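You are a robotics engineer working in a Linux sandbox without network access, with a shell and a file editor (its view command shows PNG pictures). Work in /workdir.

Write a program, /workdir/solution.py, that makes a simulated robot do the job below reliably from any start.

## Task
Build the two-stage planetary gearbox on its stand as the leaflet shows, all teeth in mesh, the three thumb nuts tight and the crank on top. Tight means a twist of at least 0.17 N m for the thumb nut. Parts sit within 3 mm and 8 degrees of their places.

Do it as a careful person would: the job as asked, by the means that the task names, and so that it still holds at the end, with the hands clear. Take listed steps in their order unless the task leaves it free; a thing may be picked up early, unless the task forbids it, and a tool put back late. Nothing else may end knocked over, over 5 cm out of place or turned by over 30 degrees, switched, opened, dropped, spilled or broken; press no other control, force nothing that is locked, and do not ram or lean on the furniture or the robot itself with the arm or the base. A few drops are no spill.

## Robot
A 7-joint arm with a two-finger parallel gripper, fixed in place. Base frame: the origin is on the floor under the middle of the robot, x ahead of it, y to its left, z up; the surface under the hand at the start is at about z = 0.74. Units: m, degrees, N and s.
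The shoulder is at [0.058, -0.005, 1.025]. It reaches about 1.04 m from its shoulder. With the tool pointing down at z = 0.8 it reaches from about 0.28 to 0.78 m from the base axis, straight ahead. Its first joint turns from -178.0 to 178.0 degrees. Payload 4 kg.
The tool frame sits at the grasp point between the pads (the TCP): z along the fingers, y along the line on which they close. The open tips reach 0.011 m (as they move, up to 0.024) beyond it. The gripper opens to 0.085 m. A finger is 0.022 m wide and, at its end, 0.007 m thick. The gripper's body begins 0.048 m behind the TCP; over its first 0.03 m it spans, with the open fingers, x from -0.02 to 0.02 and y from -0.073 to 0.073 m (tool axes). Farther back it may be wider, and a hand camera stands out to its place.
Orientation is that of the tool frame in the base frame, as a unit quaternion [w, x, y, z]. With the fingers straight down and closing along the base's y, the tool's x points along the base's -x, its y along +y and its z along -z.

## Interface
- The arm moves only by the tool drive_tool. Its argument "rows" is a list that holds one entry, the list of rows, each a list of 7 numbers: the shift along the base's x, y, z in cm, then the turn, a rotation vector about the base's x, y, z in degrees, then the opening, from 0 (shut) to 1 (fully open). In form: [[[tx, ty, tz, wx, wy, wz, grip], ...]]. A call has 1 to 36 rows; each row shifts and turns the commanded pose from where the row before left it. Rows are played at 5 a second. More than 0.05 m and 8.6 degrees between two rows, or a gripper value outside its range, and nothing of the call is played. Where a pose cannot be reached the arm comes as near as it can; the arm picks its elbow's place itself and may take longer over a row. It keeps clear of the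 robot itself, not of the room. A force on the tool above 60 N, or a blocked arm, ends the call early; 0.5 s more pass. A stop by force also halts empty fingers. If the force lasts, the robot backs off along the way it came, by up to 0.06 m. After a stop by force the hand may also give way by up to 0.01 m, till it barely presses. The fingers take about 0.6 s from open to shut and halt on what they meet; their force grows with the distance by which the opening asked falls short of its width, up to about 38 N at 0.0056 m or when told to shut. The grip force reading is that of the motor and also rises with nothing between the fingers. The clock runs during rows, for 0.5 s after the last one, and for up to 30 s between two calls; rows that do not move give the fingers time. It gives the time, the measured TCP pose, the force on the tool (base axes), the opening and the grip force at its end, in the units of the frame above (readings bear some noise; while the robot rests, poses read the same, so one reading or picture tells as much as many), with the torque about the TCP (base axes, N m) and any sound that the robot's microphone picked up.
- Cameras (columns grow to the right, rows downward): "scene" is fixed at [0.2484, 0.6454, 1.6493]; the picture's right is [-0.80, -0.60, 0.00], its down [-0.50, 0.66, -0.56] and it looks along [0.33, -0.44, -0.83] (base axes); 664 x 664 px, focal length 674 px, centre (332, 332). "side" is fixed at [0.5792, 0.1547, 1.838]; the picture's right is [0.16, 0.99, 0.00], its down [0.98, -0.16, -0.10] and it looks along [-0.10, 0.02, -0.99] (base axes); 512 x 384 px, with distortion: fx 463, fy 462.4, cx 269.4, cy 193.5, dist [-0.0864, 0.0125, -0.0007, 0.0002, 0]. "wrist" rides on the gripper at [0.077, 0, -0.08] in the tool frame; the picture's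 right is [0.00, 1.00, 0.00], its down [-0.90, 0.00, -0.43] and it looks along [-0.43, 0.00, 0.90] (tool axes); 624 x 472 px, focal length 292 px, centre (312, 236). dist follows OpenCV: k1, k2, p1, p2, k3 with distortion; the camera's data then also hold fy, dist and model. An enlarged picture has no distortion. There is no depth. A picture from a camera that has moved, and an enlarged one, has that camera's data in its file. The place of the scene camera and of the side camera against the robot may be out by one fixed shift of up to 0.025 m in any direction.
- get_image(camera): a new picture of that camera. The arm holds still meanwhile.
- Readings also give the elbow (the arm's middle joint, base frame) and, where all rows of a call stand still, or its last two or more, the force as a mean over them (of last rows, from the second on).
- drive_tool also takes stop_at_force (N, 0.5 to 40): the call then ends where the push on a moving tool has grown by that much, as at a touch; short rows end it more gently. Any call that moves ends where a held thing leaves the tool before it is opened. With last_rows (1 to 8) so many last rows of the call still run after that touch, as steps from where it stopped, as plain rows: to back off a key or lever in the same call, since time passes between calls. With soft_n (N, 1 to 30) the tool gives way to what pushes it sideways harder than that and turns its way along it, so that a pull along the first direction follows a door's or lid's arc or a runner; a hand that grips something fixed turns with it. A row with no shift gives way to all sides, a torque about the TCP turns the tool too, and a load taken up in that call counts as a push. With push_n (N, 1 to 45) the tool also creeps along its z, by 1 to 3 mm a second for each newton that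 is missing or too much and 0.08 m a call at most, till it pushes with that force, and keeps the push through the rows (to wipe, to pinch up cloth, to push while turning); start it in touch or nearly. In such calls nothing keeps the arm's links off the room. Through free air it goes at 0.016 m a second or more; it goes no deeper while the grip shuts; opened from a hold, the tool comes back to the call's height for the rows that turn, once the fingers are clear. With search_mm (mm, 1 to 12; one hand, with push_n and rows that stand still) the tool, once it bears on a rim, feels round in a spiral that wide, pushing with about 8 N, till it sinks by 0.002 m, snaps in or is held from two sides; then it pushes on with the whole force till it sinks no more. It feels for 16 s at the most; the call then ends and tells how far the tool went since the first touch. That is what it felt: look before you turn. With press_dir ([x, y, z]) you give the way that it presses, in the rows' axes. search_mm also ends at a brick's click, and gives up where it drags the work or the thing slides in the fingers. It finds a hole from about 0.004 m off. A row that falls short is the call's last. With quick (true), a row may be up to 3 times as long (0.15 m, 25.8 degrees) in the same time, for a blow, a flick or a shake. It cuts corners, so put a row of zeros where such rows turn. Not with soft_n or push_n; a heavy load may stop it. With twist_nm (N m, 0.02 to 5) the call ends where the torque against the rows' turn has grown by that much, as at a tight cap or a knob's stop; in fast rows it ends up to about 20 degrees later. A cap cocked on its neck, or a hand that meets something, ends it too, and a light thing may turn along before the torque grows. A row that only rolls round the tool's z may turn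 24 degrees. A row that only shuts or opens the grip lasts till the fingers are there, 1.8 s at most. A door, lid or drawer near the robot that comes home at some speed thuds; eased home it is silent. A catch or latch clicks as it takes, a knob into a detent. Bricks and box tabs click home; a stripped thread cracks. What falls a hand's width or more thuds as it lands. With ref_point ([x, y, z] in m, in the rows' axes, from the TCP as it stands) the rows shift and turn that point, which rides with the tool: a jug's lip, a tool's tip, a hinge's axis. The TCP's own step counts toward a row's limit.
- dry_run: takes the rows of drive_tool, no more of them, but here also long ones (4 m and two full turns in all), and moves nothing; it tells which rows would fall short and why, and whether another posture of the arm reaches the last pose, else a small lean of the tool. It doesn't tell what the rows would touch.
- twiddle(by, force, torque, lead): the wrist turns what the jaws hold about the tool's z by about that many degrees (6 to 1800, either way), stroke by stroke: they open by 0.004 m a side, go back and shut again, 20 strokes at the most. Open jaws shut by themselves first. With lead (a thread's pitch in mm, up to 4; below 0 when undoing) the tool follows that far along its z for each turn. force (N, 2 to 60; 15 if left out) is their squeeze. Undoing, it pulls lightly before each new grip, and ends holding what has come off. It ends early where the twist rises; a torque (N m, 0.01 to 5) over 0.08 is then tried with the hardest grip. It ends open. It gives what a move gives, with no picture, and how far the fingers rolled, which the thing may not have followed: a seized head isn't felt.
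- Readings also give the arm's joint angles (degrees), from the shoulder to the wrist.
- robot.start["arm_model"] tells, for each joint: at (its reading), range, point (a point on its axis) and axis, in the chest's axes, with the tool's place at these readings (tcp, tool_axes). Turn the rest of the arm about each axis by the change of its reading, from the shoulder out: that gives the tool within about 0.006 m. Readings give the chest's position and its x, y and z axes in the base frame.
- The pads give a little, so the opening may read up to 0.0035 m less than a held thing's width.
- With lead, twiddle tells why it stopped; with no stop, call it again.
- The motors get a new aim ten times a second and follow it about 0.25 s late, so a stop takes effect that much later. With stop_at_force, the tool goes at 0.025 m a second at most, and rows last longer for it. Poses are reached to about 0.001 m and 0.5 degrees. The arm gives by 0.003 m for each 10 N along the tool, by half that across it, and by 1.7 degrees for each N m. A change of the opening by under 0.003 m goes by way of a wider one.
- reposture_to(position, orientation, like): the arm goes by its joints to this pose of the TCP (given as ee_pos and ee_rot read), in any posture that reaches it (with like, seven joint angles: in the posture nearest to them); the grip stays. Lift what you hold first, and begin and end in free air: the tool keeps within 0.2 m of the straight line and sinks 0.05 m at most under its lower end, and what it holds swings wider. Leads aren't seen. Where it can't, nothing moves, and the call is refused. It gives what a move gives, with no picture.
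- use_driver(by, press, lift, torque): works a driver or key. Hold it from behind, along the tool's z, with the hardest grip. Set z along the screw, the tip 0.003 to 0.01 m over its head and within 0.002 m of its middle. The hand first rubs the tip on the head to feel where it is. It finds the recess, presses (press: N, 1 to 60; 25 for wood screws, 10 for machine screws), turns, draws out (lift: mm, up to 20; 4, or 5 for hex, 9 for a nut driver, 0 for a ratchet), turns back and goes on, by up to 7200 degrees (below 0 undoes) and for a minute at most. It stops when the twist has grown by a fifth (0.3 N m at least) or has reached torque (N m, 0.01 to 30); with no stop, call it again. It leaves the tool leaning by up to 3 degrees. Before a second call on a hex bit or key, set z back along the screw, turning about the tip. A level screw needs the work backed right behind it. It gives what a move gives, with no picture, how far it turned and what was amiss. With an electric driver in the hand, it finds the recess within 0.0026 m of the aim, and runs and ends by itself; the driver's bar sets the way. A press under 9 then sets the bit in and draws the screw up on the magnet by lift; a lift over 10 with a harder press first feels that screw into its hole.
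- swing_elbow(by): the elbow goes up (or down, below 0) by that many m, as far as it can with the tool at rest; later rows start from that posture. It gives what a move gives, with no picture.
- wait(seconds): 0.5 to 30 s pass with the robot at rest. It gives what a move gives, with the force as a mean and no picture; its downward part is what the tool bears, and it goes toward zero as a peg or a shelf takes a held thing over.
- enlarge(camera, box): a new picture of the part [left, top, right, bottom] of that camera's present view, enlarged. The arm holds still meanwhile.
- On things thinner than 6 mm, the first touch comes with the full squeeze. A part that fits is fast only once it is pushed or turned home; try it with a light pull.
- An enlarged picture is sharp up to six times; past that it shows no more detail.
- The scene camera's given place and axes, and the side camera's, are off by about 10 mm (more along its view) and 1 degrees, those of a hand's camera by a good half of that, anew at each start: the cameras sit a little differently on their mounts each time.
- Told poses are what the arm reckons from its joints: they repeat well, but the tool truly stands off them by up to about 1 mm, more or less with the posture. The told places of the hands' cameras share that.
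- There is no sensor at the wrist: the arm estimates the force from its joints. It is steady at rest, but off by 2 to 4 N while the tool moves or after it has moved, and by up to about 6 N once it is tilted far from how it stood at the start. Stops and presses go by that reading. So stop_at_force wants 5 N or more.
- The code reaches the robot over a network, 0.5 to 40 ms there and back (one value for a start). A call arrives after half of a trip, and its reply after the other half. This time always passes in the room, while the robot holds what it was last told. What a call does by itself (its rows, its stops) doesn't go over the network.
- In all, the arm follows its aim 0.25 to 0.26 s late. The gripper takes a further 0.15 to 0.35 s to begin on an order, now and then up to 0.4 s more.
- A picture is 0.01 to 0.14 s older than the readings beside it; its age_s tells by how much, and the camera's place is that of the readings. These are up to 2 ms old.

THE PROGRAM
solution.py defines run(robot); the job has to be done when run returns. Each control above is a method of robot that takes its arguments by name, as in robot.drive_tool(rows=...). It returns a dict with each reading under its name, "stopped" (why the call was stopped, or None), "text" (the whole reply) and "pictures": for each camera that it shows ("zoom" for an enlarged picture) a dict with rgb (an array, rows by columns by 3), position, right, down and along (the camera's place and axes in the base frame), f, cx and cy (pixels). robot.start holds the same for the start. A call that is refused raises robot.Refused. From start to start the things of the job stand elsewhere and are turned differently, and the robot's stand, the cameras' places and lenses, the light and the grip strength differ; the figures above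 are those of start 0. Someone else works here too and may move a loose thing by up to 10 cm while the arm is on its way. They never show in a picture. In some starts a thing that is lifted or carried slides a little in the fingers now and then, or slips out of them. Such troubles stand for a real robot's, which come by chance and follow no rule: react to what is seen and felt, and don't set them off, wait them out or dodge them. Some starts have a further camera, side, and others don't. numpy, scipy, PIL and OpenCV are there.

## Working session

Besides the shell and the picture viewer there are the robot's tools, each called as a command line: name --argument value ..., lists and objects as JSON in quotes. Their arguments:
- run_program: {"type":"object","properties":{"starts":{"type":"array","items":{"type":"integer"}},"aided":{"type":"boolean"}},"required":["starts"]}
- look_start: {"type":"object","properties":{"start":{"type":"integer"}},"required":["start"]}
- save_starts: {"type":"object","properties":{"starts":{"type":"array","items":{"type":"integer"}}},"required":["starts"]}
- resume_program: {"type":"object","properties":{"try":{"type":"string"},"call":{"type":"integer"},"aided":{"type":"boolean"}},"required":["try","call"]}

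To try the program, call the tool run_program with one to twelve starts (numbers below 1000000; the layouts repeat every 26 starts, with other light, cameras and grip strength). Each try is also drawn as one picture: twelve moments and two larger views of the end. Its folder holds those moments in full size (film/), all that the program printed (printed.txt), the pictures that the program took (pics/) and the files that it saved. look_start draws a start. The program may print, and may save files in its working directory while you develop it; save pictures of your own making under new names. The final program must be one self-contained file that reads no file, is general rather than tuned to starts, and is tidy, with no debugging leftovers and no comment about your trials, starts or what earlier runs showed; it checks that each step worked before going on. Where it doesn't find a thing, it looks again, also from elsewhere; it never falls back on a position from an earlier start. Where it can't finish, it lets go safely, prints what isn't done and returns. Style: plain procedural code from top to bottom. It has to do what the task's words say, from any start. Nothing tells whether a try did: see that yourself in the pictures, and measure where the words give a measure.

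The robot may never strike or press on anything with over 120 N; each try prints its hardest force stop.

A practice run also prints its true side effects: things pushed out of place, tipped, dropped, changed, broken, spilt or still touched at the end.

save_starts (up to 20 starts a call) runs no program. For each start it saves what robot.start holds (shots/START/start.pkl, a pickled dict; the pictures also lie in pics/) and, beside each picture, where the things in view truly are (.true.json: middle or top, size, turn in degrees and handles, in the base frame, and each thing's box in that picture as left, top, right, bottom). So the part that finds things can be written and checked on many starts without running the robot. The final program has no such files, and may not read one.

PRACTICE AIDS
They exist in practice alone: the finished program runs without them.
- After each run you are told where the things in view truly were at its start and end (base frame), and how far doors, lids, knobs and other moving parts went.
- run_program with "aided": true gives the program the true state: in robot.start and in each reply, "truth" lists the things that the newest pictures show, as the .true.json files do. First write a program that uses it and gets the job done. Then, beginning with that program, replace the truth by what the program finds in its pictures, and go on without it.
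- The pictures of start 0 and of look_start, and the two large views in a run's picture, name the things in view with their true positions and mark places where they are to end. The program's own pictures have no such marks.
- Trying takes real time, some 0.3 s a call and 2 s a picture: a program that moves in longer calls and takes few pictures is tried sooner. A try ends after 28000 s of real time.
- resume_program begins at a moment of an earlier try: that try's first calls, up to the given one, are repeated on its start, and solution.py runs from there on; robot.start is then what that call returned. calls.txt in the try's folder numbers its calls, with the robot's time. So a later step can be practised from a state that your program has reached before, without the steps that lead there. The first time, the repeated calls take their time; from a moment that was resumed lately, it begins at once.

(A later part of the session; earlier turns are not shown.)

```bash
cd /workdir; ls runs; cat runs/006*/log.txt; grep -h -E "calibration|CHECK|!|False" runs/00[789]*/log.txt
```

```text
002_start0
003_start0
004_start0
005_start0
006_start0
006_start10
006_start5
006_start7
[1 0.0]    ! drive_tool {} mean force: [0.87, -2.48, 2.23] [0.5609, 0.1375, 1.0179] [0.6, -2.0, 2.4] 0.09
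[2 3.7]   fit stand stand 0.91 [566.82 173.49 767.65] yaw -0.16 lean [-0.1   0.11]
[2 3.7] True
[2 3.7] travel 1 room 55.0 wanted 18
[3 3.7]    ! drive_tool {} mean force: [0.67, -0.72, 3.6] [0.5853, 0.1663, 0.9357] [0.7, -0.4, 4.2] 0.09
[4 7.5]   fit cal stand 0.91 [562.42 174.93 767.69] yaw -0.16 lean [-0.09  0.04]
[4 7.5] travel 1 room 55.0 wanted 18
[5 7.5]    ! drive_tool {} mean force: [0.11, -0.74, 1.23] [0.5546, 0.2219, 0.9305] [-0.5, -0.2, 1.7] 0.09
[6 10.5]   fit cal stand 0.92 [566.65 175.73 766.31] yaw -0.11 lean [-0.12 -0.09]
[6 10.5] travel 1 room 55.0 wanted 18
[7 10.5]    ! drive_tool {} mean force: [2.08, -1.52, 4.28] [0.5626, 0.0879, 0.9231] [2.3, -1.6, 4.3] 0.09
[8 13.2]   fit cal stand 0.92 [565.55 168.   766.56] yaw 0.01 lean [0.01 0.09]
[8 13.2] travel 1 room 55.0 wanted 18
[9 13.2]    ! drive_tool {} mean force: [2.12, -1.49, 0.88] [0.5426, 0.1643, 0.9205] [2.0, -1.3, 0.9] 0.09
[10 16.5]   fit cal stand 0.91 [563.95 171.33 762.72] yaw 0.1 lean [-0.02  0.1 ]
[10 16.5] travel 1 room 55.0 wanted 18
[11 16.5]    ! drive_tool {} mean force: [1.31, -1.22, 0.53] [0.4701, 0.1398, 0.9203] [1.3, -0.9, 0.7] 0.09
[12 18.7]   fit cal stand 0.93 [564.06 171.03 762.34] yaw 0.09 lean [0.03 0.01]
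[12 18.7] travel 1 room 55.0 wanted 18
[13 18.7]    ! drive_tool {} mean force: [1.32, 0.63, 1.75] [0.5113, 0.2371, 0.9172] [2.1, 0.2, 1.7] 0.09
[14 21.8]   fit cal stand 0.91 [563.94 171.09 762.41] yaw 0.09 lean [-0.08  0.04]
[14 21.8] travel 1 room 55.0 wanted 18
[15 21.8]    ! drive_tool {} mean force: [2.28, -1.59, 1.77] [0.5869, 0.1298, 0.9251] [2.7, -1.3, 2.6] 0.09
[16 24.5]   fit cal stand 0.91 [564.1  170.81 762.93] yaw 0.09 lean [-0.01  0.11]
[16 24.5] travel 1 room 55.0 wanted 18
[17 24.5]    ! drive_tool {} mean force: [1.78, -0.41, 0.59] [0.5748, 0.1878, 0.9303] [1.7, -0.7, 0.9] 0.09
[18 27.6]   fit cal stand 0.93 [563.46 171.2  762.42] yaw 0.06 lean [0.01 0.04]
[18 27.6] calibration [-3.65  0.83  5.92  0.13  0.18 -0.19 -2.93 -2.38 -5.12  0.26] median 0.25 [563.89 171.11 762.54] 0.1
[18 27.6] True
[18 27.6] CHECKPOINT cal real 31 cpu 3
[18 27.6] -120 -320 (0.1028932027188384, array([  0.02, -10.  ,   0.  ]))
[18 27.6] travel 1 room 55.0 wanted 18
[19 27.6]    ! drive_tool {} mean force: [2.22, -1.03, 1.14] [0.3928, -0.1484, 0.9784] [2.6, -0.7, 1.8] 0.09
[20 32.2] 90 -350 (0.1028932027188384, array([  0.02, -10.  ,   0.  ]))
[20 32.2] travel 1 room 55.0 wanted 18
[21 32.2]    ! drive_tool {} mean force: [2.36, 0.03, 2.51] [0.604, -0.1779, 0.9769] [2.9, -0.5, 2.5] 0.09
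[22 34.3] -120 -100 (0.1028932027188384, array([  0.02, -10.  ,   0.  ]))
[22 34.3] travel 1 room 55.0 wanted 18
[23 34.3]    ! drive_tool {} mean force: [2.14, -0.47, 1.61] [0.3926, 0.0707, 0.9784] [2.4, -1.2, 2.1] 0.09
[24 37.1] -120 120 (0.1028932027188384, array([  0.02, -10.  ,   0.  ]))
[24 37.1] travel 1 room 55.0 wanted 18
[25 37.1]    ! drive_tool {} mean force: [1.15, -0.29, 1.46] [0.3929, 0.2919, 0.9772] [0.8, -1.4, 1.5] 0.09
[26 39.2] -120 330 (0.1028932027188384, array([  0.02, -10.  ,   0.  ]))
[26 39.2] travel 1 room 55.0 wanted 18
[27 39.2]    ! drive_tool {} mean force: [2.94, -1.24, 1.0] [0.3912, 0.5011, 0.9773] [2.3, -1.5, 0.4] 0.09
[28 41.4] 90 330 (40.10289320271884, array([ 6.44, -7.65,  0.  ]))
[28 41.4] travel 1 room 55.0 wanted 18
[29 41.4]    ! drive_tool {} mean force: [2.42, -1.54, 3.82] [0.6147, 0.469, 0.9775] [2.7, -1.1, 3.5] 0.09
[30 43.6] 20 170 (0.1028932027188384, array([  0.02, -10.  ,   0.  ]))
[30 43.6] travel 1 room 55.0 wanted 18
[31 43.6]    ! drive_tool {} mean force: [1.74, -1.5, 1.87] [0.5316, 0.3412, 0.9783] [1.8, -0.8, 1.6] 0.09
[32 45.8] 20 -170 (0.1028932027188384, array([  0.02, -10.  ,   0.  ]))
[32 45.8] travel 1 room 55.0 wanted 18
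[33 45.8]    ! drive_tool {} mean force: [1.41, -0.41, 0.65] [0.5336, 0.0022, 0.9775] [1.3, -0.5, 0.4] 0.09
[34 48.5] CHECKPOINT survey real 54 cpu 3
[1 0.0]    ! drive_tool {} mean force: [-1.04, -0.88, -0.2] [0.5478, 0.1605, 1.018] [-1.0, -1.3, -0.5] 0.09
[2 3.7]   fit stand stand 0.61 [563.01 163.98 756.  ] yaw 44.66 lean [-0.13 -0.18]
[2 3.7] True
[2 3.7] travel 1 room 55.0 wanted 18
[3 3.7]    ! drive_tool {} mean force: [-0.35, -0.36, -0.23] [0.5813, 0.1588, 0.9242] [-0.2, -0.5, -0.2] 0.09
[4 7.5]   fit cal stand 0.74 [562.17 164.85 754.17] yaw 44.97 lean [0.11 0.71]
[4 7.5] travel 1 room 55.0 wanted 18
[5 7.5]    ! drive_tool {} mean force: [0.54, -0.86, -1.3] [0.5591, 0.2122, 0.9175] [0.5, -0.8, -1.5] 0.09
[6 10.5]   fit cal stand 0.88 [563.73 158.   755.49] yaw 45.19 lean [-0.72 -0.56]
[6 10.5] travel 1 room 55.0 wanted 18
[7 10.5]    ! drive_tool {} mean force: [0.32, 0.34, -0.22] [0.5578, 0.0789, 0.9104] [-0.1, -0.2, -0.2] 0.09
[8 13.2]   fit cal stand 0.94 [558.96 170.57 755.32] yaw 45.16 lean [-0.01 -0.29]
[8 13.2] travel 1 room 55.0 wanted 18
[9 13.2]    ! drive_tool {} mean force: [0.65, -0.89, -0.93] [0.5429, 0.1569, 0.9216] [0.4, -0.7, -0.9] 0.09
[10 16.4]   fit cal stand 0.87 [562.26 165.03 762.7 ] yaw 45.02 lean [-0.08 -0.07]
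[10 16.4] travel 1 room 55.0 wanted 18
[11 16.4]    ! drive_tool {} mean force: [2.09, -1.08, 0.33] [0.4685, 0.1329, 0.9207] [1.9, -1.3, 0.0] 0.09
[12 18.6]   fit cal stand 0.9 [562.05 164.75 762.65] yaw 45.03 lean [-0.11 -0.04]
[12 18.6] travel 1 room 55.0 wanted 18
[13 18.6]    ! drive_tool {} mean force: [0.79, 0.86, -0.44] [0.5086, 0.2304, 0.9177] [0.8, 0.9, -0.3] 0.09
[14 21.8]   fit cal stand 0.92 [562.21 164.98 762.6 ] yaw 44.9 lean [-0.09 -0.17]
[14 21.8] travel 1 room 55.0 wanted 18
[15 21.8]    ! drive_tool {} mean force: [0.85, -0.51, -0.09] [0.5842, 0.1217, 0.9254] [0.9, -0.7, 0.2] 0.09
[16 24.5]   fit cal stand 0.89 [562.48 165.25 762.57] yaw 44.86 lean [-0.05 -0.04]
[16 24.5] travel 1 room 55.0 wanted 18
[17 24.5]    ! drive_tool {} mean force: [0.66, -1.55, -1.81] [0.5704, 0.1825, 0.9312] [0.5, -1.4, -1.7] 0.09
[18 27.6]   fit cal stand 0.92 [562.27 164.71 762.55] yaw 44.83 lean [-0.09 -0.04]
[18 27.6] calibration [ 1.57  4.35 -9.84  0.08 -0.37 -0.04 -0.81  0.96  6.65  0.17] median 0.33 [562.21 164.94 762.65] 44.82
[18 27.6] True
[18 27.6] CHECKPOINT cal real 32 cpu 3
[18 27.6] -120 -320 (44.82451201604007, array([ 7.05, -7.09,  0.  ]))
[18 27.6] travel 1 room 55.0 wanted 18
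[19 27.6]    ! drive_tool {} mean force: [0.73, 0.13, -2.45] [0.6672, -0.1832, 0.9771] [0.8, 0.0, -2.5] 0.09
[20 33.1] 90 -350 (24.824512016040067, array([  8.4 , -18.15,   0.  ]))
[20 33.1] travel 1 room 55.0 wanted 18
[21 33.1]    ! drive_tool {} mean force: [1.7, -1.6, -1.81] [0.7915, -0.0586, 0.9657] [1.1, -1.6, -2.1] 0.09
[22 35.1] -120 -100 (44.82451201604007, array([ 7.05, -7.09,  0.  ]))
[22 35.1] travel 1 room 55.0 wanted 18
[23 35.1]    ! drive_tool {} mean force: [2.97, -1.02, -0.88] [0.5125, -0.0273, 0.9775] [3.4, -1.1, -0.7] 0.09
[24 37.6] -120 120 (44.82451201604007, array([ 7.05, -7.09,  0.  ]))
[24 37.6] travel 1 room 55.0 wanted 18
[25 37.6]    ! drive_tool {} mean force: [0.0, -1.1, -0.29] [0.3579, 0.1288, 0.9784] [0.1, -1.1, -0.4] 0.09
[26 39.8] -120 330 (44.82451201604007, array([ 7.05, -7.09,  0.  ]))
[26 39.8] travel 1 room 55.0 wanted 18
[27 39.8]    ! drive_tool {} mean force: [1.18, -1.84, 0.43] [0.2095, 0.2777, 0.9776] [1.0, -2.2, 0.4] 0.09
[28 41.9] 90 330 (44.82451201604007, array([ 7.05, -7.09,  0.  ]))
[28 41.9] travel 1 room 55.0 wanted 18
[29 41.9]    ! drive_tool {} mean force: [0.34, -1.79, -0.63] [0.359, 0.4261, 0.9775] [0.3, -2.0, -1.0] 0.09
[30 44.1] 20 170 (44.82451201604007, array([ 7.05, -7.09,  0.  ]))
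[30 44.1] travel 1 room 55.0 wanted 18
[31 44.1]    ! drive_tool {} mean force: [0.18, 0.95, -2.05] [0.4222, 0.2628, 0.9788] [-0.1, 0.8, -1.9] 0.09
[32 46.0] 20 -170 (44.82451201604007, array([ 7.05, -7.09,  0.  ]))
[32 46.0] travel 1 room 55.0 wanted 18
[33 46.0]    ! drive_tool {} mean force: [1.27, -1.34, -0.61] [0.6617, 0.0221, 0.9778] [1.2, -1.6, -0.8] 0.09
[34 48.8] CHECKPOINT survey real 55 cpu 3
[1 0.0]    ! drive_tool {} mean force: [-1.38, 0.26, -0.53] [0.4003, -0.3955, 1.0181] [-2.0, 0.4, -0.6] 0.09
[2 2.9]   fit stand stand 0.54 [ 383.92 -423.1   760.1 ] yaw -44.53 lean [-0.01 -0.34]
[2 2.9] True
[2 2.9] travel 1 room 55.0 wanted 18
[3 2.9]    ! drive_tool {} mean force: [-1.56, 0.18, -0.89] [0.4038, -0.4277, 0.9281] [-1.4, 0.3, -0.9] 0.09
[4 6.7]   fit cal stand 0.51 [ 377.77 -427.34  761.7 ] yaw -44.59 lean [-0.14  0.04]
[4 6.7] travel 1 room 55.0 wanted 18
[5 6.7]    ! drive_tool {} mean force: [-1.58, 1.01, -0.01] [0.3462, -0.461, 0.9252] [-1.5, 0.9, 0.1] 0.09
[6 9.8]   fit cal stand 0.6 [ 381.57 -425.63  761.21] yaw -44.34 lean [-0.61  0.49]
[6 9.8] travel 1 room 55.0 wanted 18
[7 9.8]    ! drive_tool {} mean force: [-0.84, -0.73, -0.87] [0.426, -0.3527, 0.9174] [-0.8, -0.8, -1.1] 0.09
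[8 12.5]   fit cal stand 0.56 [ 378.68 -422.86  761.47] yaw -44.46 lean [ 0.4  -0.29]
[8 12.5] travel 1 room 55.0 wanted 18
[9 12.5]    ! drive_tool {} mean force: [-0.74, 1.43, 0.06] [0.3651, -0.4053, 0.9218] [-0.8, 1.3, 0.2] 0.09
[10 15.8]   fit cal stand 0.58 [ 377.98 -418.95  758.9 ] yaw -44.79 lean [0.32 0.07]
[10 15.8] travel 1 room 55.0 wanted 18
[11 15.8]    ! drive_tool {} mean force: [-1.42, 0.64, -1.66] [0.3165, -0.3423, 0.9201] [-1.1, 0.5, -1.5] 0.09
[12 18.0]   fit cal stand 0.91 [ 378.12 -421.78  760.8 ] yaw -44.61 lean [0.3  0.15]
[12 18.0] travel 1 room 55.0 wanted 18
[13 18.0]    ! drive_tool {} mean force: [-0.49, -0.26, -0.25] [0.2962, -0.4466, 0.9182] [-0.5, -0.4, 0.0] 0.09
[14 21.2]   fit cal stand 0.91 [ 377.26 -421.7   761.71] yaw -44.84 lean [-0.23  0.05]
[14 21.2] travel 1 room 55.0 wanted 18
[15 21.2]    ! drive_tool {} mean force: [-0.49, -0.71, -2.0] [0.4188, -0.3998, 0.9253] [-0.6, -0.8, -2.0] 0.09
[16 23.9]   fit cal stand 0.91 [ 377.23 -421.48  761.9 ] yaw -44.76 lean [-0.07  0.22]
[16 23.9] travel 1 room 55.0 wanted 18
[17 23.9]    ! drive_tool {} mean force: [-0.66, -0.61, -1.18] [0.377, -0.4414, 0.9306] [-0.7, -0.7, -1.4] 0.09
[18 27.1]   fit cal stand 0.93 [ 377.22 -421.4   762.2 ] yaw -44.78 lean [-0.2   0.02]
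[18 27.1] calibration [ 4.96  2.82 -8.12  0.13  0.13  0.27 -6.53  1.61  2.14 -0.26] median 0.55 [ 377.39 -421.49  762.24] -44.79
[18 27.1] True
[18 27.1] CHECKPOINT cal real 31 cpu 3
[18 27.1] -120 -320 (-44.7853893006849, array([-7.04, -7.1 ,  0.  ]))
[18 27.1] travel 1 room 55.0 wanted 18
[19 27.1]    ! drive_tool {} mean force: [-2.16, -0.55, -0.06] [0.0301, -0.5285, 0.9767] [-1.9, -0.6, -0.2] 0.09
[20 31.8] 90 -350 (-44.7853893006849, array([-7.04, -7.1 ,  0.  ]))
[20 31.8] travel 1 room 55.0 wanted 18
[21 31.8]    ! drive_tool {} mean force: [-1.41, -0.04, 0.51] [0.1582, -0.6966, 0.977] [-1.5, 0.2, 0.1] 0.09
[22 34.0] -120 -100 (-44.7853893006849, array([-7.04, -7.1 ,  0.  ]))
[22 34.0] travel 1 room 55.0 wanted 18
[23 34.0]    ! drive_tool {} mean force: [0.06, 1.01, -0.34] [0.1852, -0.371, 0.9768] [0.0, 0.6, -0.5] 0.09
[24 36.9] -120 120 (-44.7853893006849, array([-7.04, -7.1 ,  0.  ]))
[24 36.9] travel 1 room 55.0 wanted 18
[25 36.9]    ! drive_tool {} mean force: [-1.25, 0.68, -0.55] [0.3403, -0.2145, 0.9778] [-1.7, 0.5, -0.4] 0.09
[26 39.0] -120 330 (-44.7853893006849, array([-7.04, -7.1 ,  0.  ]))
[26 39.0] travel 1 room 55.0 wanted 18
[27 39.0]    ! drive_tool {} mean force: [-0.74, -0.24, -0.83] [0.4879, -0.0666, 0.9774] [-0.9, -0.6, -1.0] 0.09
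[28 41.2] 90 330 (-44.7853893006849, array([-7.04, -7.1 ,  0.  ]))
[28 41.2] travel 1 room 55.0 wanted 18
[29 41.2]    ! drive_tool {} mean force: [-2.02, 0.15, 0.31] [0.6371, -0.2141, 0.9774] [-2.1, 0.3, 0.5] 0.09
[30 43.4] 20 170 (-44.7853893006849, array([-7.04, -7.1 ,  0.  ]))
[30 43.4] travel 1 room 55.0 wanted 18
[31 43.4]    ! drive_tool {} mean force: [-2.17, 0.91, 0.51] [0.4745, -0.2783, 0.9776] [-1.8, 0.6, 0.3] 0.09
[32 45.4] 20 -170 (-44.7853893006849, array([-7.04, -7.1 ,  0.  ]))
[32 45.4] travel 1 room 55.0 wanted 18
[33 45.4]    ! drive_tool {} mean force: [-1.57, 0.34, -0.66] [0.2352, -0.5204, 0.9773] [-1.1, 0.3, -0.8] 0.09
[34 48.1] CHECKPOINT survey real 54 cpu 3
[1 0.0]    ! drive_tool {} mean force: [-1.53, -0.91, 1.14] [0.6492, 0.235, 1.0179] [-1.8, -0.9, 1.8] 0.09
[2 3.5]   fit stand stand 0.91 [626.36 265.22 755.99] yaw -0.34 lean [ 0.2  -0.13]
[2 3.5] True
[2 3.5] travel 1 room 55.0 wanted 18
[3 3.5]    ! drive_tool {} mean force: [-0.91, 0.13, 0.45] [0.6437, 0.2608, 0.924] [-0.7, 0.1, 0.6] 0.09
[4 7.2]   fit cal stand 0.92 [623.43 278.58 756.71] yaw -0.37 lean [0.43 0.29]
[4 7.2] travel 1 room 55.0 wanted 18
[5 7.2]    ! drive_tool {} mean force: [-0.4, -0.53, 0.49] [0.6127, 0.3229, 0.9195] [-0.4, -0.5, 0.5] 0.09
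[6 10.3]   fit cal stand 0.88 [625.36 262.41 760.06] yaw -0.33 lean [-0.17 -0.06]
[6 10.3] travel 1 room 55.0 wanted 18
[7 10.3]    ! drive_tool {} mean force: [0.55, -0.12, 1.73] [0.6222, 0.1872, 0.917] [0.4, 0.0, 1.8] 0.09
[8 12.9]   fit cal stand 0.89 [615.53 270.39 762.5 ] yaw -0.43 lean [0.04 0.2 ]
[8 12.9] travel 1 room 55.0 wanted 18
[9 12.9]    ! drive_tool {} mean force: [-0.43, 0.14, 0.22] [0.5972, 0.2606, 0.9218] [-1.1, -0.1, 0.4] 0.09
[10 16.2]   fit cal stand 0.93 [615.03 269.91 762.56] yaw -0.03 lean [0.   0.16]
[10 16.2] travel 1 room 55.0 wanted 18
[11 16.2]    ! drive_tool {} mean force: [1.44, 1.59, 1.58] [0.5268, 0.2277, 0.9196] [1.4, 1.4, 1.7] 0.09
[12 18.3]   fit cal stand 0.94 [615.77 269.22 762.02] yaw -0.23 lean [0.05 0.09]
[12 18.3] travel 1 room 55.0 wanted 18
[13 18.3]    ! drive_tool {} mean force: [-0.6, -1.43, 0.76] [0.5564, 0.3278, 0.9187] [-0.6, -1.7, 0.8] 0.09
[14 21.4]   fit cal stand 0.9 [615.13 269.71 761.94] yaw -0.28 lean [ 0.08 -0.02]
[14 21.4] travel 1 room 55.0 wanted 18
[15 21.4]    ! drive_tool {} mean force: [0.42, -0.37, 0.28] [0.6425, 0.2294, 0.9234] [0.6, -0.3, 0.2] 0.09
[16 24.1]   fit cal stand 0.94 [615.75 270.06 762.91] yaw -0.38 lean [0.07 0.2 ]
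[16 24.1] travel 1 room 55.0 wanted 18
[17 24.1]    ! drive_tool {} mean force: [-0.67, 0.17, 1.05] [0.623, 0.2863, 0.9307] [-0.7, 0.2, 0.9] 0.09
[18 27.2]   fit cal stand 0.94 [615.22 270.03 762.24] yaw -0.47 lean [-0.01 -0.03]
[18 27.2] calibration [ -8.7   -3.91  -8.11  -0.28  -0.47   0.08 -11.1    4.58   6.48  -0.33] median 0.47 [615.27 269.8  762.47] -0.66
[18 27.2] True
[18 27.2] CHECKPOINT cal real 31 cpu 3
[18 27.2] -120 -320 (-0.6637218911762416, array([ -0.12, -10.  ,   0.  ]))
[18 27.2] travel 1 room 55.0 wanted 18
[19 27.2]    ! drive_tool {} mean force: [-0.95, -0.2, 0.65] [0.4414, -0.0481, 0.9775] [-0.9, -0.2, 0.7] 0.09
[20 31.5] 90 -350 (-0.6637218911762416, array([ -0.12, -10.  ,   0.  ]))
[20 31.5] travel 1 room 55.0 wanted 18
[21 31.5]    ! drive_tool {} mean force: [-0.19, -0.97, 1.0] [0.6515, -0.0813, 0.9772] [-0.4, -1.0, 0.8] 0.09
[22 33.6] -120 -100 (-0.6637218911762416, array([ -0.12, -10.  ,   0.  ]))
[22 33.6] travel 1 room 55.0 wanted 18
[23 33.6]    ! drive_tool {} mean force: [-1.43, 0.28, 0.85] [0.4434, 0.1715, 0.9782] [-1.2, 0.0, 1.1] 0.09
[24 36.4] -120 120 (-0.6637218911762416, array([ -0.12, -10.  ,   0.  ]))
[24 36.4] travel 1 room 55.0 wanted 18
[25 36.4]    ! drive_tool {} mean force: [-0.45, 0.59, 0.9] [0.448, 0.3919, 0.9774] [-0.7, 0.7, 1.2] 0.09
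[26 38.5] -120 330 (19.336278108823763, array([ 3.31, -9.44,  0.  ]))
[26 38.5] travel 1 room 55.0 wanted 18
[27 38.5]    ! drive_tool {} mean force: [-0.71, 0.39, 1.33] [0.4519, 0.584, 0.9781] [-0.7, 0.4, 1.3] 0.09
[28 40.6] 90 330 (19.33627810882376, array([  9.93, -28.31,   0.  ]))
[28 40.6] travel 1 room 55.0 wanted 18
[29 40.6]    ! drive_tool {} mean force: [-0.74, 0.45, 1.67] [0.5884, 0.556, 0.9463] [-0.9, 0.3, 1.6] 0.09
[30 42.6] 20 170 (-0.6637218911762416, array([ -0.12, -10.  ,   0.  ]))
[30 42.6] travel 1 room 55.0 wanted 18
[31 42.6]    ! drive_tool {} mean force: [-0.67, -1.06, 1.68] [0.5881, 0.4396, 0.9774] [-0.6, -0.8, 1.7] 0.09
[32 44.5] 20 -170 (-0.6637218911762416, array([ -0.12, -10.  ,   0.  ]))
[32 44.5] travel 1 room 55.0 wanted 18
[33 44.5]    ! drive_tool {} mean force: [-0.96, -0.61, 0.84] [0.5839, 0.1, 0.9779] [-1.1, -0.4, 1.0] 0.09
[34 47.2] CHECKPOINT survey real 53 cpu 3grep: runs/00[789]*/log.txt: No such file or directory
```

```bash
cd /workdir && ls && wc -l src/* && cat mk.py && cat src/a_geom.py
```

```text
base.py
e1.py
e2.py
e3.py
lib.py
mk.py
mont.py
pics
runs
shots
solution.py
src
start0
t1.py
t2.py
t3.py
t4.py
t5.py
tmp
vis.py
  204 src/a_geom.py
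  201 src/b_vision.py
  259 src/c_motion.py
   77 src/d_find.py
   38 src/dev.py
   15 src/x_survey.py
  794 total
import sys,re,base64
# usage: mk.py final | mk.py dev main.py [checkpoint]
import glob
parts=sorted(glob.glob('src/[a-w]_*.py'))
src=''.join(open(f).read() for f in parts)
if sys.argv[1]=='final':
    src=''.join(l for l in src.splitlines(True) if not l.rstrip().endswith('# DEV'))
    src=src.rstrip()+'\n'
else:
    src+=open('src/dev.py').read()
    src+='\nRESUME = %r\n'%(base64.b64encode(open(sys.argv[3],'rb').read()) if len(sys.argv)>3 else None)
    if len(sys.argv)>2 and sys.argv[2]!='-': src+=open('src/'+sys.argv[2]).read()
open('solution.py' if sys.argv[1]!='lib' else 'lib.py','w').write(src)
"""Builds the two-stage planetary gearbox on its stand, in the order of the leaflet.

Units are mm, degrees and N.  A pose is a pair (position, rotation matrix).
The hand frame is the tool frame turned so that its z points up along the wrist;
the hand camera is on its +x side and the fingers close along its y.
The stand frame has its origin on the axle, on top of the blue disc, with x toward the leaflet.
Things are found by fitting the edges of their shapes to pictures of the hand camera.
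"""
import cv2
import numpy as np
from scipy.spatial import cKDTree
from scipy.spatial.transform import Rotation

UP = np.array([0.0, 0.0, 1.0])
TOOL_TO_HAND = np.diag([1.0, -1.0, -1.0])

TABLE = -22.9           # table top, in the stand frame
STUD_CIRCLE = 68.0
STUD_TIP = 61.2
AXLE_TIP = 70.2
PIN_CIRCLE = 30.0
PIN_TIP = 23.8          # above the carrier's underside
STUDS = (0, 120, 240)

arm = {}                # the robot, its last reading and its calibration
cell = {}               # the stand, the leaflet, the loose parts and the built ones
models = {}             # edge models of all things


# ---------------------------------------------------------------- geometry

def unit(v):
    return v / np.maximum(np.linalg.norm(v, axis=-1, keepdims=True), 1e-12)


def wrap(angle, period=360.0):
    return (angle + period / 2) % period - period / 2


def bearing(v):
    return float(np.degrees(np.arctan2(v[1], v[0])))


def rotation(vector):
    return Rotation.from_rotvec(vector, degrees=True).as_matrix()


def turn_between(R0, R1):
    return Rotation.from_matrix(R1 @ R0.T).as_rotvec(degrees=True)


def rot_z(angle):
    return rotation([0, 0, angle])


def lean(R):
    """The rotation vector that tips the vertical over to the frame's z axis."""
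    axis = np.cross(UP, R[:, 2])
    return unit(axis) * np.degrees(np.arctan2(np.linalg.norm(axis), R[2, 2]))


def heading(R):
    return bearing((rotation(-lean(R)) @ R)[:, 0])


def pose(x=0.0, y=0.0, z=0.0, yaw=0.0, pitch=0.0):
    return np.array([x, y, z], float), rot_z(yaw) @ rotation([0, pitch, 0])


def chain(*poses):
    p, R = poses[0]
    for q, Q in poses[1:]:
        p, R = p + R @ q, R @ Q
    return p, R


def inverse(a):
    return -a[1].T @ a[0], a[1].T


def apply(a, points):
    return np.asarray(points, float) @ a[1].T + a[0]


def shifted(a, shift):
    return a[0] + shift, a[1]


def nudged(a, change):
    """The pose shifted by change[:3] and turned about its origin by change[3:6]."""
    return a[0] + change[:3], rotation(change[3:6]) @ a[1]


# ---------------------------------------------------------------- shapes
# A solid is a stack of (outline, z); an outline that runs clockwise is a hole.

def circle(r, corners=48, x=0.0, turn=0.0):
    a = np.radians(turn + np.arange(corners) * 360 / corners)
    return np.c_[x + r * np.cos(a), r * np.sin(a)]


def rectangle(x0, x1, half):
    return np.array([[x1, -half], [x1, half], [x0, half], [x0, -half]], float)


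def rounded_bar(x0, x1, half):
    a = np.radians(np.linspace(-90, 90, 13))
    return np.r_[np.c_[x1 + half * np.cos(a), half * np.sin(a)], [[x0, half], [x0, -half]]]


def prism(outline, z0, z1):
    return [(outline, z0), (outline, z1)]


def lathe(profile, corners=48, x=0.0, turn=0.0):
    return [(circle(r, corners, x, turn), z) for r, z in profile]


def bore(r, height, corners=32, x=0.0, turn=0.0):
    return prism(circle(r, corners, x, turn)[::-1], 0, height)


def around(solid, count):
    turns = [rot_z(i * 360 / count)[:2, :2] for i in range(count)]
    return [[(outline @ R.T, z) for outline, z in solid] for R in turns]


def tooth(flank, height):
    """A tooth from its (radius, half width) pairs, with a roof at either end."""
    outline = np.array([(r, -w) for r, w in flank] + flank[::-1], float)
    ridge = outline * [1, 0.33]
    return [(ridge, 0), (outline, 1.6), (outline, height - 1.6), (ridge, height)]


def shapes():
    """The solids of each thing, listed so that later ones cover earlier ones."""
    gear = around(tooth([(11.6, 1.7), (13.6, 1.95), (15.3, 1.6), (17.1, 0.55)], 10), 12)
    gear.append(prism(circle(11.9), 0, 10))
    a = np.radians(np.arange(112) * 360 / 112)
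    knurl = circle(1, 112) * (12.05 + 0.42 * np.cos(14 * a))[:, None]
    return {
        "planet": gear + [lathe([(7.5, 10), (7.5, 19.6), (7.1, 20)]), bore(3.82, 20)],
        "sun": gear + [prism(circle(10), 10, 21.5),
                       lathe([(8.1, 21.5), (8.1, 28), (6.43, 29.85)], 6), bore(3.3, 29.85)],
        "spacer": [lathe([(7.1, 0), (7.48, 0.4), (7.48, 19.6), (7.1, 20)]), bore(3.42, 20)],
        "nut": [[(knurl * 0.97, 3.5), (knurl, 3.85), (knurl, 13.2), (knurl * 0.97, 13.55)],
                bore(3.33, 13.55)],
        "carrier": around(prism(rounded_bar(9, PIN_CIRCLE, 7), 0, 7.5), 3)
        + [prism(circle(13), 0, 7.5), bore(8.65, 7.5, 6)]
        + around(lathe([(3.5, 7.5), (3.5, 21.8), (1.96, PIN_TIP)], 24, PIN_CIRCLE), 3),
        "crank": [prism(rounded_bar(-20, 36, 7), 0, 7.5), prism(circle(13), 0, 7.5),
                  bore(8.65, 7.5, 6, turn=30), lathe([(11, 0), (11, 15.8), (10.1, 16.8)], x=-26),
                  lathe([(6.5, 7.5), (6.5, 31.9), (5.55, 32.8)], x=36)],
        "ring": around(prism(rectangle(52, 64, 7), 0, 9.8), 3)
        + around(prism(circle(8.9, 32, STUD_CIRCLE), 0, 9.8), 3)
        + [prism(circle(57.05, 96), 0, 9.8), bore(47.9, 9.8, 96)]
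        + around(bore(3.4, 9.8, 24, STUD_CIRCLE), 3)
        + around(tooth([(43.1, 0.74), (45.5, 2.1), (47.9, 3.45)], 9.8), 36),
        "stand": [prism(rectangle(-90.2, 92, 105.05), TABLE, -4.7), prism(circle(40.1, 96), -4.7, 0),
                  prism(circle(6.1, 32), 0, 7.05),
                  lathe([(3, 7.05), (3, AXLE_TIP - 2.1), (1.5, AXLE_TIP)], 24)]
        + around(prism(circle(10.05, 48, STUD_CIRCLE), -4.7, 8), 3)
        + around(lathe([(3, 8), (3, STUD_TIP - 1.5), (2.05, STUD_TIP)], 24, STUD_CIRCLE), 3),
        "leaflet": [[(rectangle(0, 2, 210), 2), (rectangle(150, 152, 210), 262)]],
    }


def make_model(solids):
    """Samples the edges of the solids, and maps their height to tell what they hide."""
    span = max(np.abs(outline).max() for solid in solids for outline, _ in solid) + 2
    grid = max(0.2, span / 400)
    top = np.full((int(2 * span / grid),) * 2, -99, np.float32)
    edges = []
    for solid in solids:
        here = np.array([np.c_[outline, np.full(len(outline), z)] for outline, z in solid])
        after = np.roll(here, -1, axis=1)
        sides = unit(np.cross((after - here)[:-1] + (after - here)[1:], np.diff(here + after, axis=0)))
        lid = np.broadcast_to(UP, here[:1].shape)
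        faces = np.concatenate([-lid, sides, lid])
        crease = np.zeros(here.shape[:2] + (1,))
        crease[-1] = 1
        edges.append(np.dstack([here, after, faces[:-1], faces[1:], crease]))
        hollow = np.cross(here[0], after[0])[:, 2].sum() < 0
        if not hollow:
            edges.append(np.dstack([here[:-1], here[1:], sides, np.roll(sides, 1, axis=1), crease[1:] * 0]))
        for low, high in zip(here[:-1], here[1:]):
            for level in np.linspace(low, high, 5):
                corners = np.int32((level[:, :2] + span) / grid * 16)
                cv2.fillPoly(top, [corners], -99.0 if hollow else float(level[0, 2]), shift=4)
    edges = np.concatenate([e.reshape(-1, 13) for e in edges])
    lengths = np.linalg.norm(edges[:, 3:6] - edges[:, :3], axis=1)
    counts = np.maximum(1, np.round(lengths / max(0.6, span / 70))).astype(int)
    share = np.concatenate([(np.arange(n) + 0.5) / n for n in counts])[:, None]
    edges = np.repeat(edges, counts, axis=0)
    along = edges[:, 3:6] - edges[:, :3]
    points = edges[:, :3] + share * along
    rows, cols = np.nonzero(top[::10, ::10] > -99)
    surface = np.c_[cols * 10 * grid - span, rows * 10 * grid - span, top[rows * 10, cols * 10]]
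    cloud = np.r_[surface, points]
    cloud = cloud[np.unique(np.round(cloud / 1.5), axis=0, return_index=True)[1]]
    return {"points": points, "along": unit(along), "below": edges[:, 6:9], "above": edges[:, 9:12],
            "crease": edges[:, 12] > 0, "top": top, "span": span, "grid": grid,
            "height": float(top.max()), "cloud": cloud}
```

```bash
cd /workdir && cat src/b_vision.py
```

```text
# ---------------------------------------------------------------- fitting shapes to pictures

def make_view(picture):
    """A picture with its camera's pose as told, and colours weighted to play shadows down."""
    axes = np.array([picture["right"], picture["down"], picture["along"]], float).T
    smooth = cv2.GaussianBlur(np.float32(picture["rgb"]), (0, 0), 0.8)
    grey = smooth.mean(axis=2, keepdims=True)
    return {"pose": (np.array(picture["position"]) * 1000, Rotation.from_matrix(axes).as_matrix()),
            "f": picture["f"], "centre": np.array([picture["cx"], picture["cy"]]) - 0.5,
            "rgb": smooth, "image": grey * 0.6 + (smooth - grey) * 1.5}


def seen_from(frame, view):
    return dict(view, pose=chain(inverse(frame), view["pose"]))


def project(view, points):
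    q = (points - view["pose"][0]) @ view["pose"][1]
    return q[..., :2] / np.maximum(q[..., 2:], 1e-3) * view["f"] + view["centre"]


def back_project(view, pixels, z):
    """Where the rays through the pixels meet the level z."""
    flat = (np.asarray(pixels, float) - view["centre"]) / view["f"]
    rays = np.concatenate([flat, np.ones_like(flat[..., :1])], axis=-1) @ view["pose"][1].T
    return view["pose"][0] + rays * (z - view["pose"][0][2]) / np.minimum(rays[..., 2:], -1e-3)


def pixels_per_mm(view, point):
    return view["f"] / np.linalg.norm(point - view["pose"][0])


def in_picture(view, pixels):
    return ((pixels > 3) & (pixels < np.array(view["rgb"].shape[1::-1]) - 4)).all(axis=-1)


def hidden_by(model, points, eye):
    """Which points the model hides from the eye; both are given in the model's frame."""
    rays = (eye - points) / np.maximum(eye[2] - points[:, 2:], 1e-3)
    rise = np.linspace(0, 1, 60) ** 1.5 * np.maximum(model["height"] - points[:, 2:], 0)
    path = points[:, None] + rays[:, None] * rise[..., None]
    cells = np.round((path[..., :2] + model["span"]) / model["grid"])
    cells = np.clip(cells, 0, len(model["top"]) - 1).astype(int)
    return (model["top"][cells[..., 1], cells[..., 0]] > path[..., 2] + 0.02).any(axis=1)


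def hidden_by_fingers(view, points):
    """Which points, in the view's frame, lie behind the fingers."""
    if "fingers" not in view:
        return np.zeros(len(points), bool)
    pixels = np.round(project(view, points)).astype(int)
    size = np.array(view["fingers"].shape[::-1]) - 1
    cols, rows = np.clip(pixels, 0, size).T
    depth = (points - view["pose"][0]) @ view["pose"][1][:, 2]
    return depth > view["fingers"][rows, cols]


def visible_edges(view, model, where, others=(), most=900):
    """Edge points and their directions, in the model's frame, that the view should show."""
    eye = apply(inverse(where), view["pose"][0])
    sight = eye - model["points"]
    below = (model["below"] * sight).sum(axis=1) > 0
    above = (model["above"] * sight).sum(axis=1) > 0
    index = np.flatnonzero((below != above) | (model["crease"] & above))
    index = index[np.linspace(0, len(index) - 1, min(len(index), 2 * most)).astype(int)]
    outward = unit((model["below"][index] + model["above"][index]) * [1, 1, 0])
    beside = model["points"][index] + 2.2 * model["grid"] * outward
    shown = ~hidden_by(model, beside - 0.1 * UP, eye)
    index, beside = index[shown], apply(where, beside[shown])
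    shown = in_picture(view, project(view, beside)) & ~hidden_by_fingers(view, beside)
    for other in others:
        back = inverse(other["pose"])
        shown &= ~hidden_by(models[other["kind"]], apply(back, beside + UP), apply(back, view["pose"][0]))
    return model["points"][index[shown]], model["along"][index[shown]]


def edge_pixels(view, where, points, along):
    """Pixels of the edge points, and the edges' normals in the picture."""
    pixels = project(view, apply(where, points))
    run = unit(project(view, apply(where, points + 0.2 * along)) - pixels)
    return pixels, np.c_[run[:, 1], -run[:, 0]]


def sample(image, pixels):
    at = np.float32(pixels)
    return cv2.remap(image, at[..., 0], at[..., 1], cv2.INTER_LINEAR, borderMode=cv2.BORDER_REPLICATE)


def find_edges(view, pixels, normals, reach):
    """How far along each normal the picture has an edge, and a weight for its strength."""
    steps = np.arange(-np.ceil(reach) - 2, np.ceil(reach) + 2.1, 0.5)
    line = pixels[:, None] + steps[:, None] * normals[:, None]
    sideways = np.c_[-normals[:, 1], normals[:, 0]][:, None]
    profile = sum(sample(view["image"], line + s * sideways) for s in (-1.2, 0, 1.2)) / 3
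    slope = np.linalg.norm(profile[:, 2:] - profile[:, :-2], axis=2)
    before, at, after = slope[:, :-2], slope[:, 1:-1], slope[:, 2:]
    steps = steps[2:-2]
    merit = np.sqrt(at) * ((at > before) & (at >= after)) * np.exp(-(steps / reach) ** 2)
    best = np.arange(len(pixels)), merit.argmax(axis=1)
    bend = np.minimum(before[best] - 2 * at[best] + after[best], -1e-6)
    offsets = steps[best[1]] + 0.25 * (before[best] - after[best]) / bend
    weights = np.clip((at[best] - 1.5) / 5, 0, 1) * (np.abs(offsets) < reach) * (merit[best] > 0)
    return np.where(weights > 0, offsets, 0), weights


def edge_field(view, blur):
    """The direction of the picture's edges as a doubled angle, whatever their contrast."""
    gx = cv2.Sobel(view["image"], cv2.CV_32F, 1, 0) / 8
    gy = cv2.Sobel(view["image"], cv2.CV_32F, 0, 1) / 8
    xx, yy, xy = (gx * gx).sum(axis=2), (gy * gy).sum(axis=2), (gx * gy).sum(axis=2)
    field = np.dstack([xx - yy, 2 * xy]) / (xx + yy + 12)[..., None]
    return cv2.GaussianBlur(field, (0, 0), blur)


def agreement(field, pixels, normals):
    """How well the picture's edges run along the given ones: about 0 by chance, at most 1."""
    doubled = np.c_[normals[:, 0] ** 2 - normals[:, 1] ** 2, 2 * normals[:, 0] * normals[:, 1]]
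    return (sample(field, pixels.reshape(-1, len(normals), 2)) * doubled).sum(axis=2).mean(axis=1)


def spread(radius, step):
    return np.arange(-round(radius / step), round(radius / step) + 1) * step


def shift_grid(step, x=0.0, y=0.0, z=0.0):
    return np.stack(np.meshgrid(spread(x, step), spread(y, step), spread(z, step)), axis=-1).reshape(-1, 3)


def best_match(view, kind, guesses, shifts, step, others=()):
    """Tries each guessed pose with each shift; gives the best score and its pose."""
    field = edge_field(view, max(0.8, 0.5 * step * pixels_per_mm(view, guesses[0][0])))
    best = (-1.0, guesses[0])
    for where in guesses:
        points, along = visible_edges(view, models[kind], where, others, 250)
        if len(points) < 25:
            continue
        normals = edge_pixels(view, where, points, along)[1]
        scores = agreement(field, project(view, apply(where, points) + shifts[:, None]), normals)
        if scores.max() > best[0]:
            best = (float(scores.max()), shifted(where, shifts[scores.argmax()]))
    return best


def match_edges(view, kind, where, reach, others=()):
    points, along = visible_edges(view, models[kind], where, others)
    if len(points) < 25:
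        return None
    pixels, normals = edge_pixels(view, where, points, along)
    offsets, weights = find_edges(view, pixels, normals, reach)
    return {"points": points, "pixels": pixels + offsets[:, None] * normals, "normals": normals,
            "weights": weights, "close": (np.abs(offsets) < 1.2) * np.minimum(1, 2 * weights)}


def edge_errors(view, where, match):
    return ((project(view, apply(where, match["points"])) - match["pixels"]) * match["normals"]).sum(axis=1)


def robust_fit(errors, weights, start, slack, scale, rounds=4):
    """Minimises errors(x), in pixels, ignoring outliers and keeping x within about slack of zero."""
    x = np.array(start, float)
    prior = 1 / np.array(slack, float) ** 2
    for _ in range(rounds):
        now = errors(x)
        slopes = np.array([errors(x + 1e-3 * e) - now for e in np.eye(len(x))]).T / 1e-3
        w = weights / (1 + (now / scale) ** 2)
        x -= np.linalg.solve((slopes.T * w) @ slopes + np.diag(prior), (slopes.T * w) @ now + prior * x)
    return x


def refine(view, kind, guess, slack, reach=1.0, others=()):
    """Fits a pose to the picture; gives the share of its edges that show, and the pose."""
    change = np.zeros(6)
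    reach *= pixels_per_mm(view, guess[0])
    for pixels in np.maximum([reach, reach * 0.6, reach * 0.35, reach * 0.2], [2.5, 2, 1.8, 1.5]):
        match = match_edges(view, kind, nudged(guess, change), pixels, others)
        if match is None:
            return 0.0, guess
        change = robust_fit(lambda x: edge_errors(view, nudged(guess, x), match),
                            match["weights"] * 150 / len(match["weights"]), change, slack, max(0.4, pixels / 4))
    match = match_edges(view, kind, nudged(guess, change), 2.0, others)
    return (float(match["close"].mean()) if match else 0.0), nudged(guess, change)


SYMMETRY = {"planet": 30, "sun": 60, "spacer": 360, "nut": 360 / 14, "carrier": 120,
            "ring": 120, "crank": 360, "stand": 360, "leaflet": 360}


def locate(view, kind, guess, radius, swing, others=(), slack=(5, 5, 1, 0.2, 0.2, 10)):
    """Finds a thing that stands within radius and swing (a turn about z) of the guess."""
    size = models[kind]["span"]
    step = max(radius / 8, 0.6, 1.2 / pixels_per_mm(view, guess[0]))
    swing = 0 if kind == "spacer" else min(swing, SYMMETRY[kind] / 2)
    while True:
        turn = np.degrees(1.5 * step / size)
        guesses = [(guess[0], rot_z(a) @ guess[1]) for a in spread(swing, turn)]
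        guess = best_match(view, kind, guesses, shift_grid(step, radius, radius), step, others)[1]
        if step < max(0.9, 1.5 / pixels_per_mm(view, guess[0])):
            return refine(view, kind, guess, slack, 1.5 * step, others)
        radius, swing, step = 1.5 * step, min(swing, 1.2 * turn), step / 2.2
```

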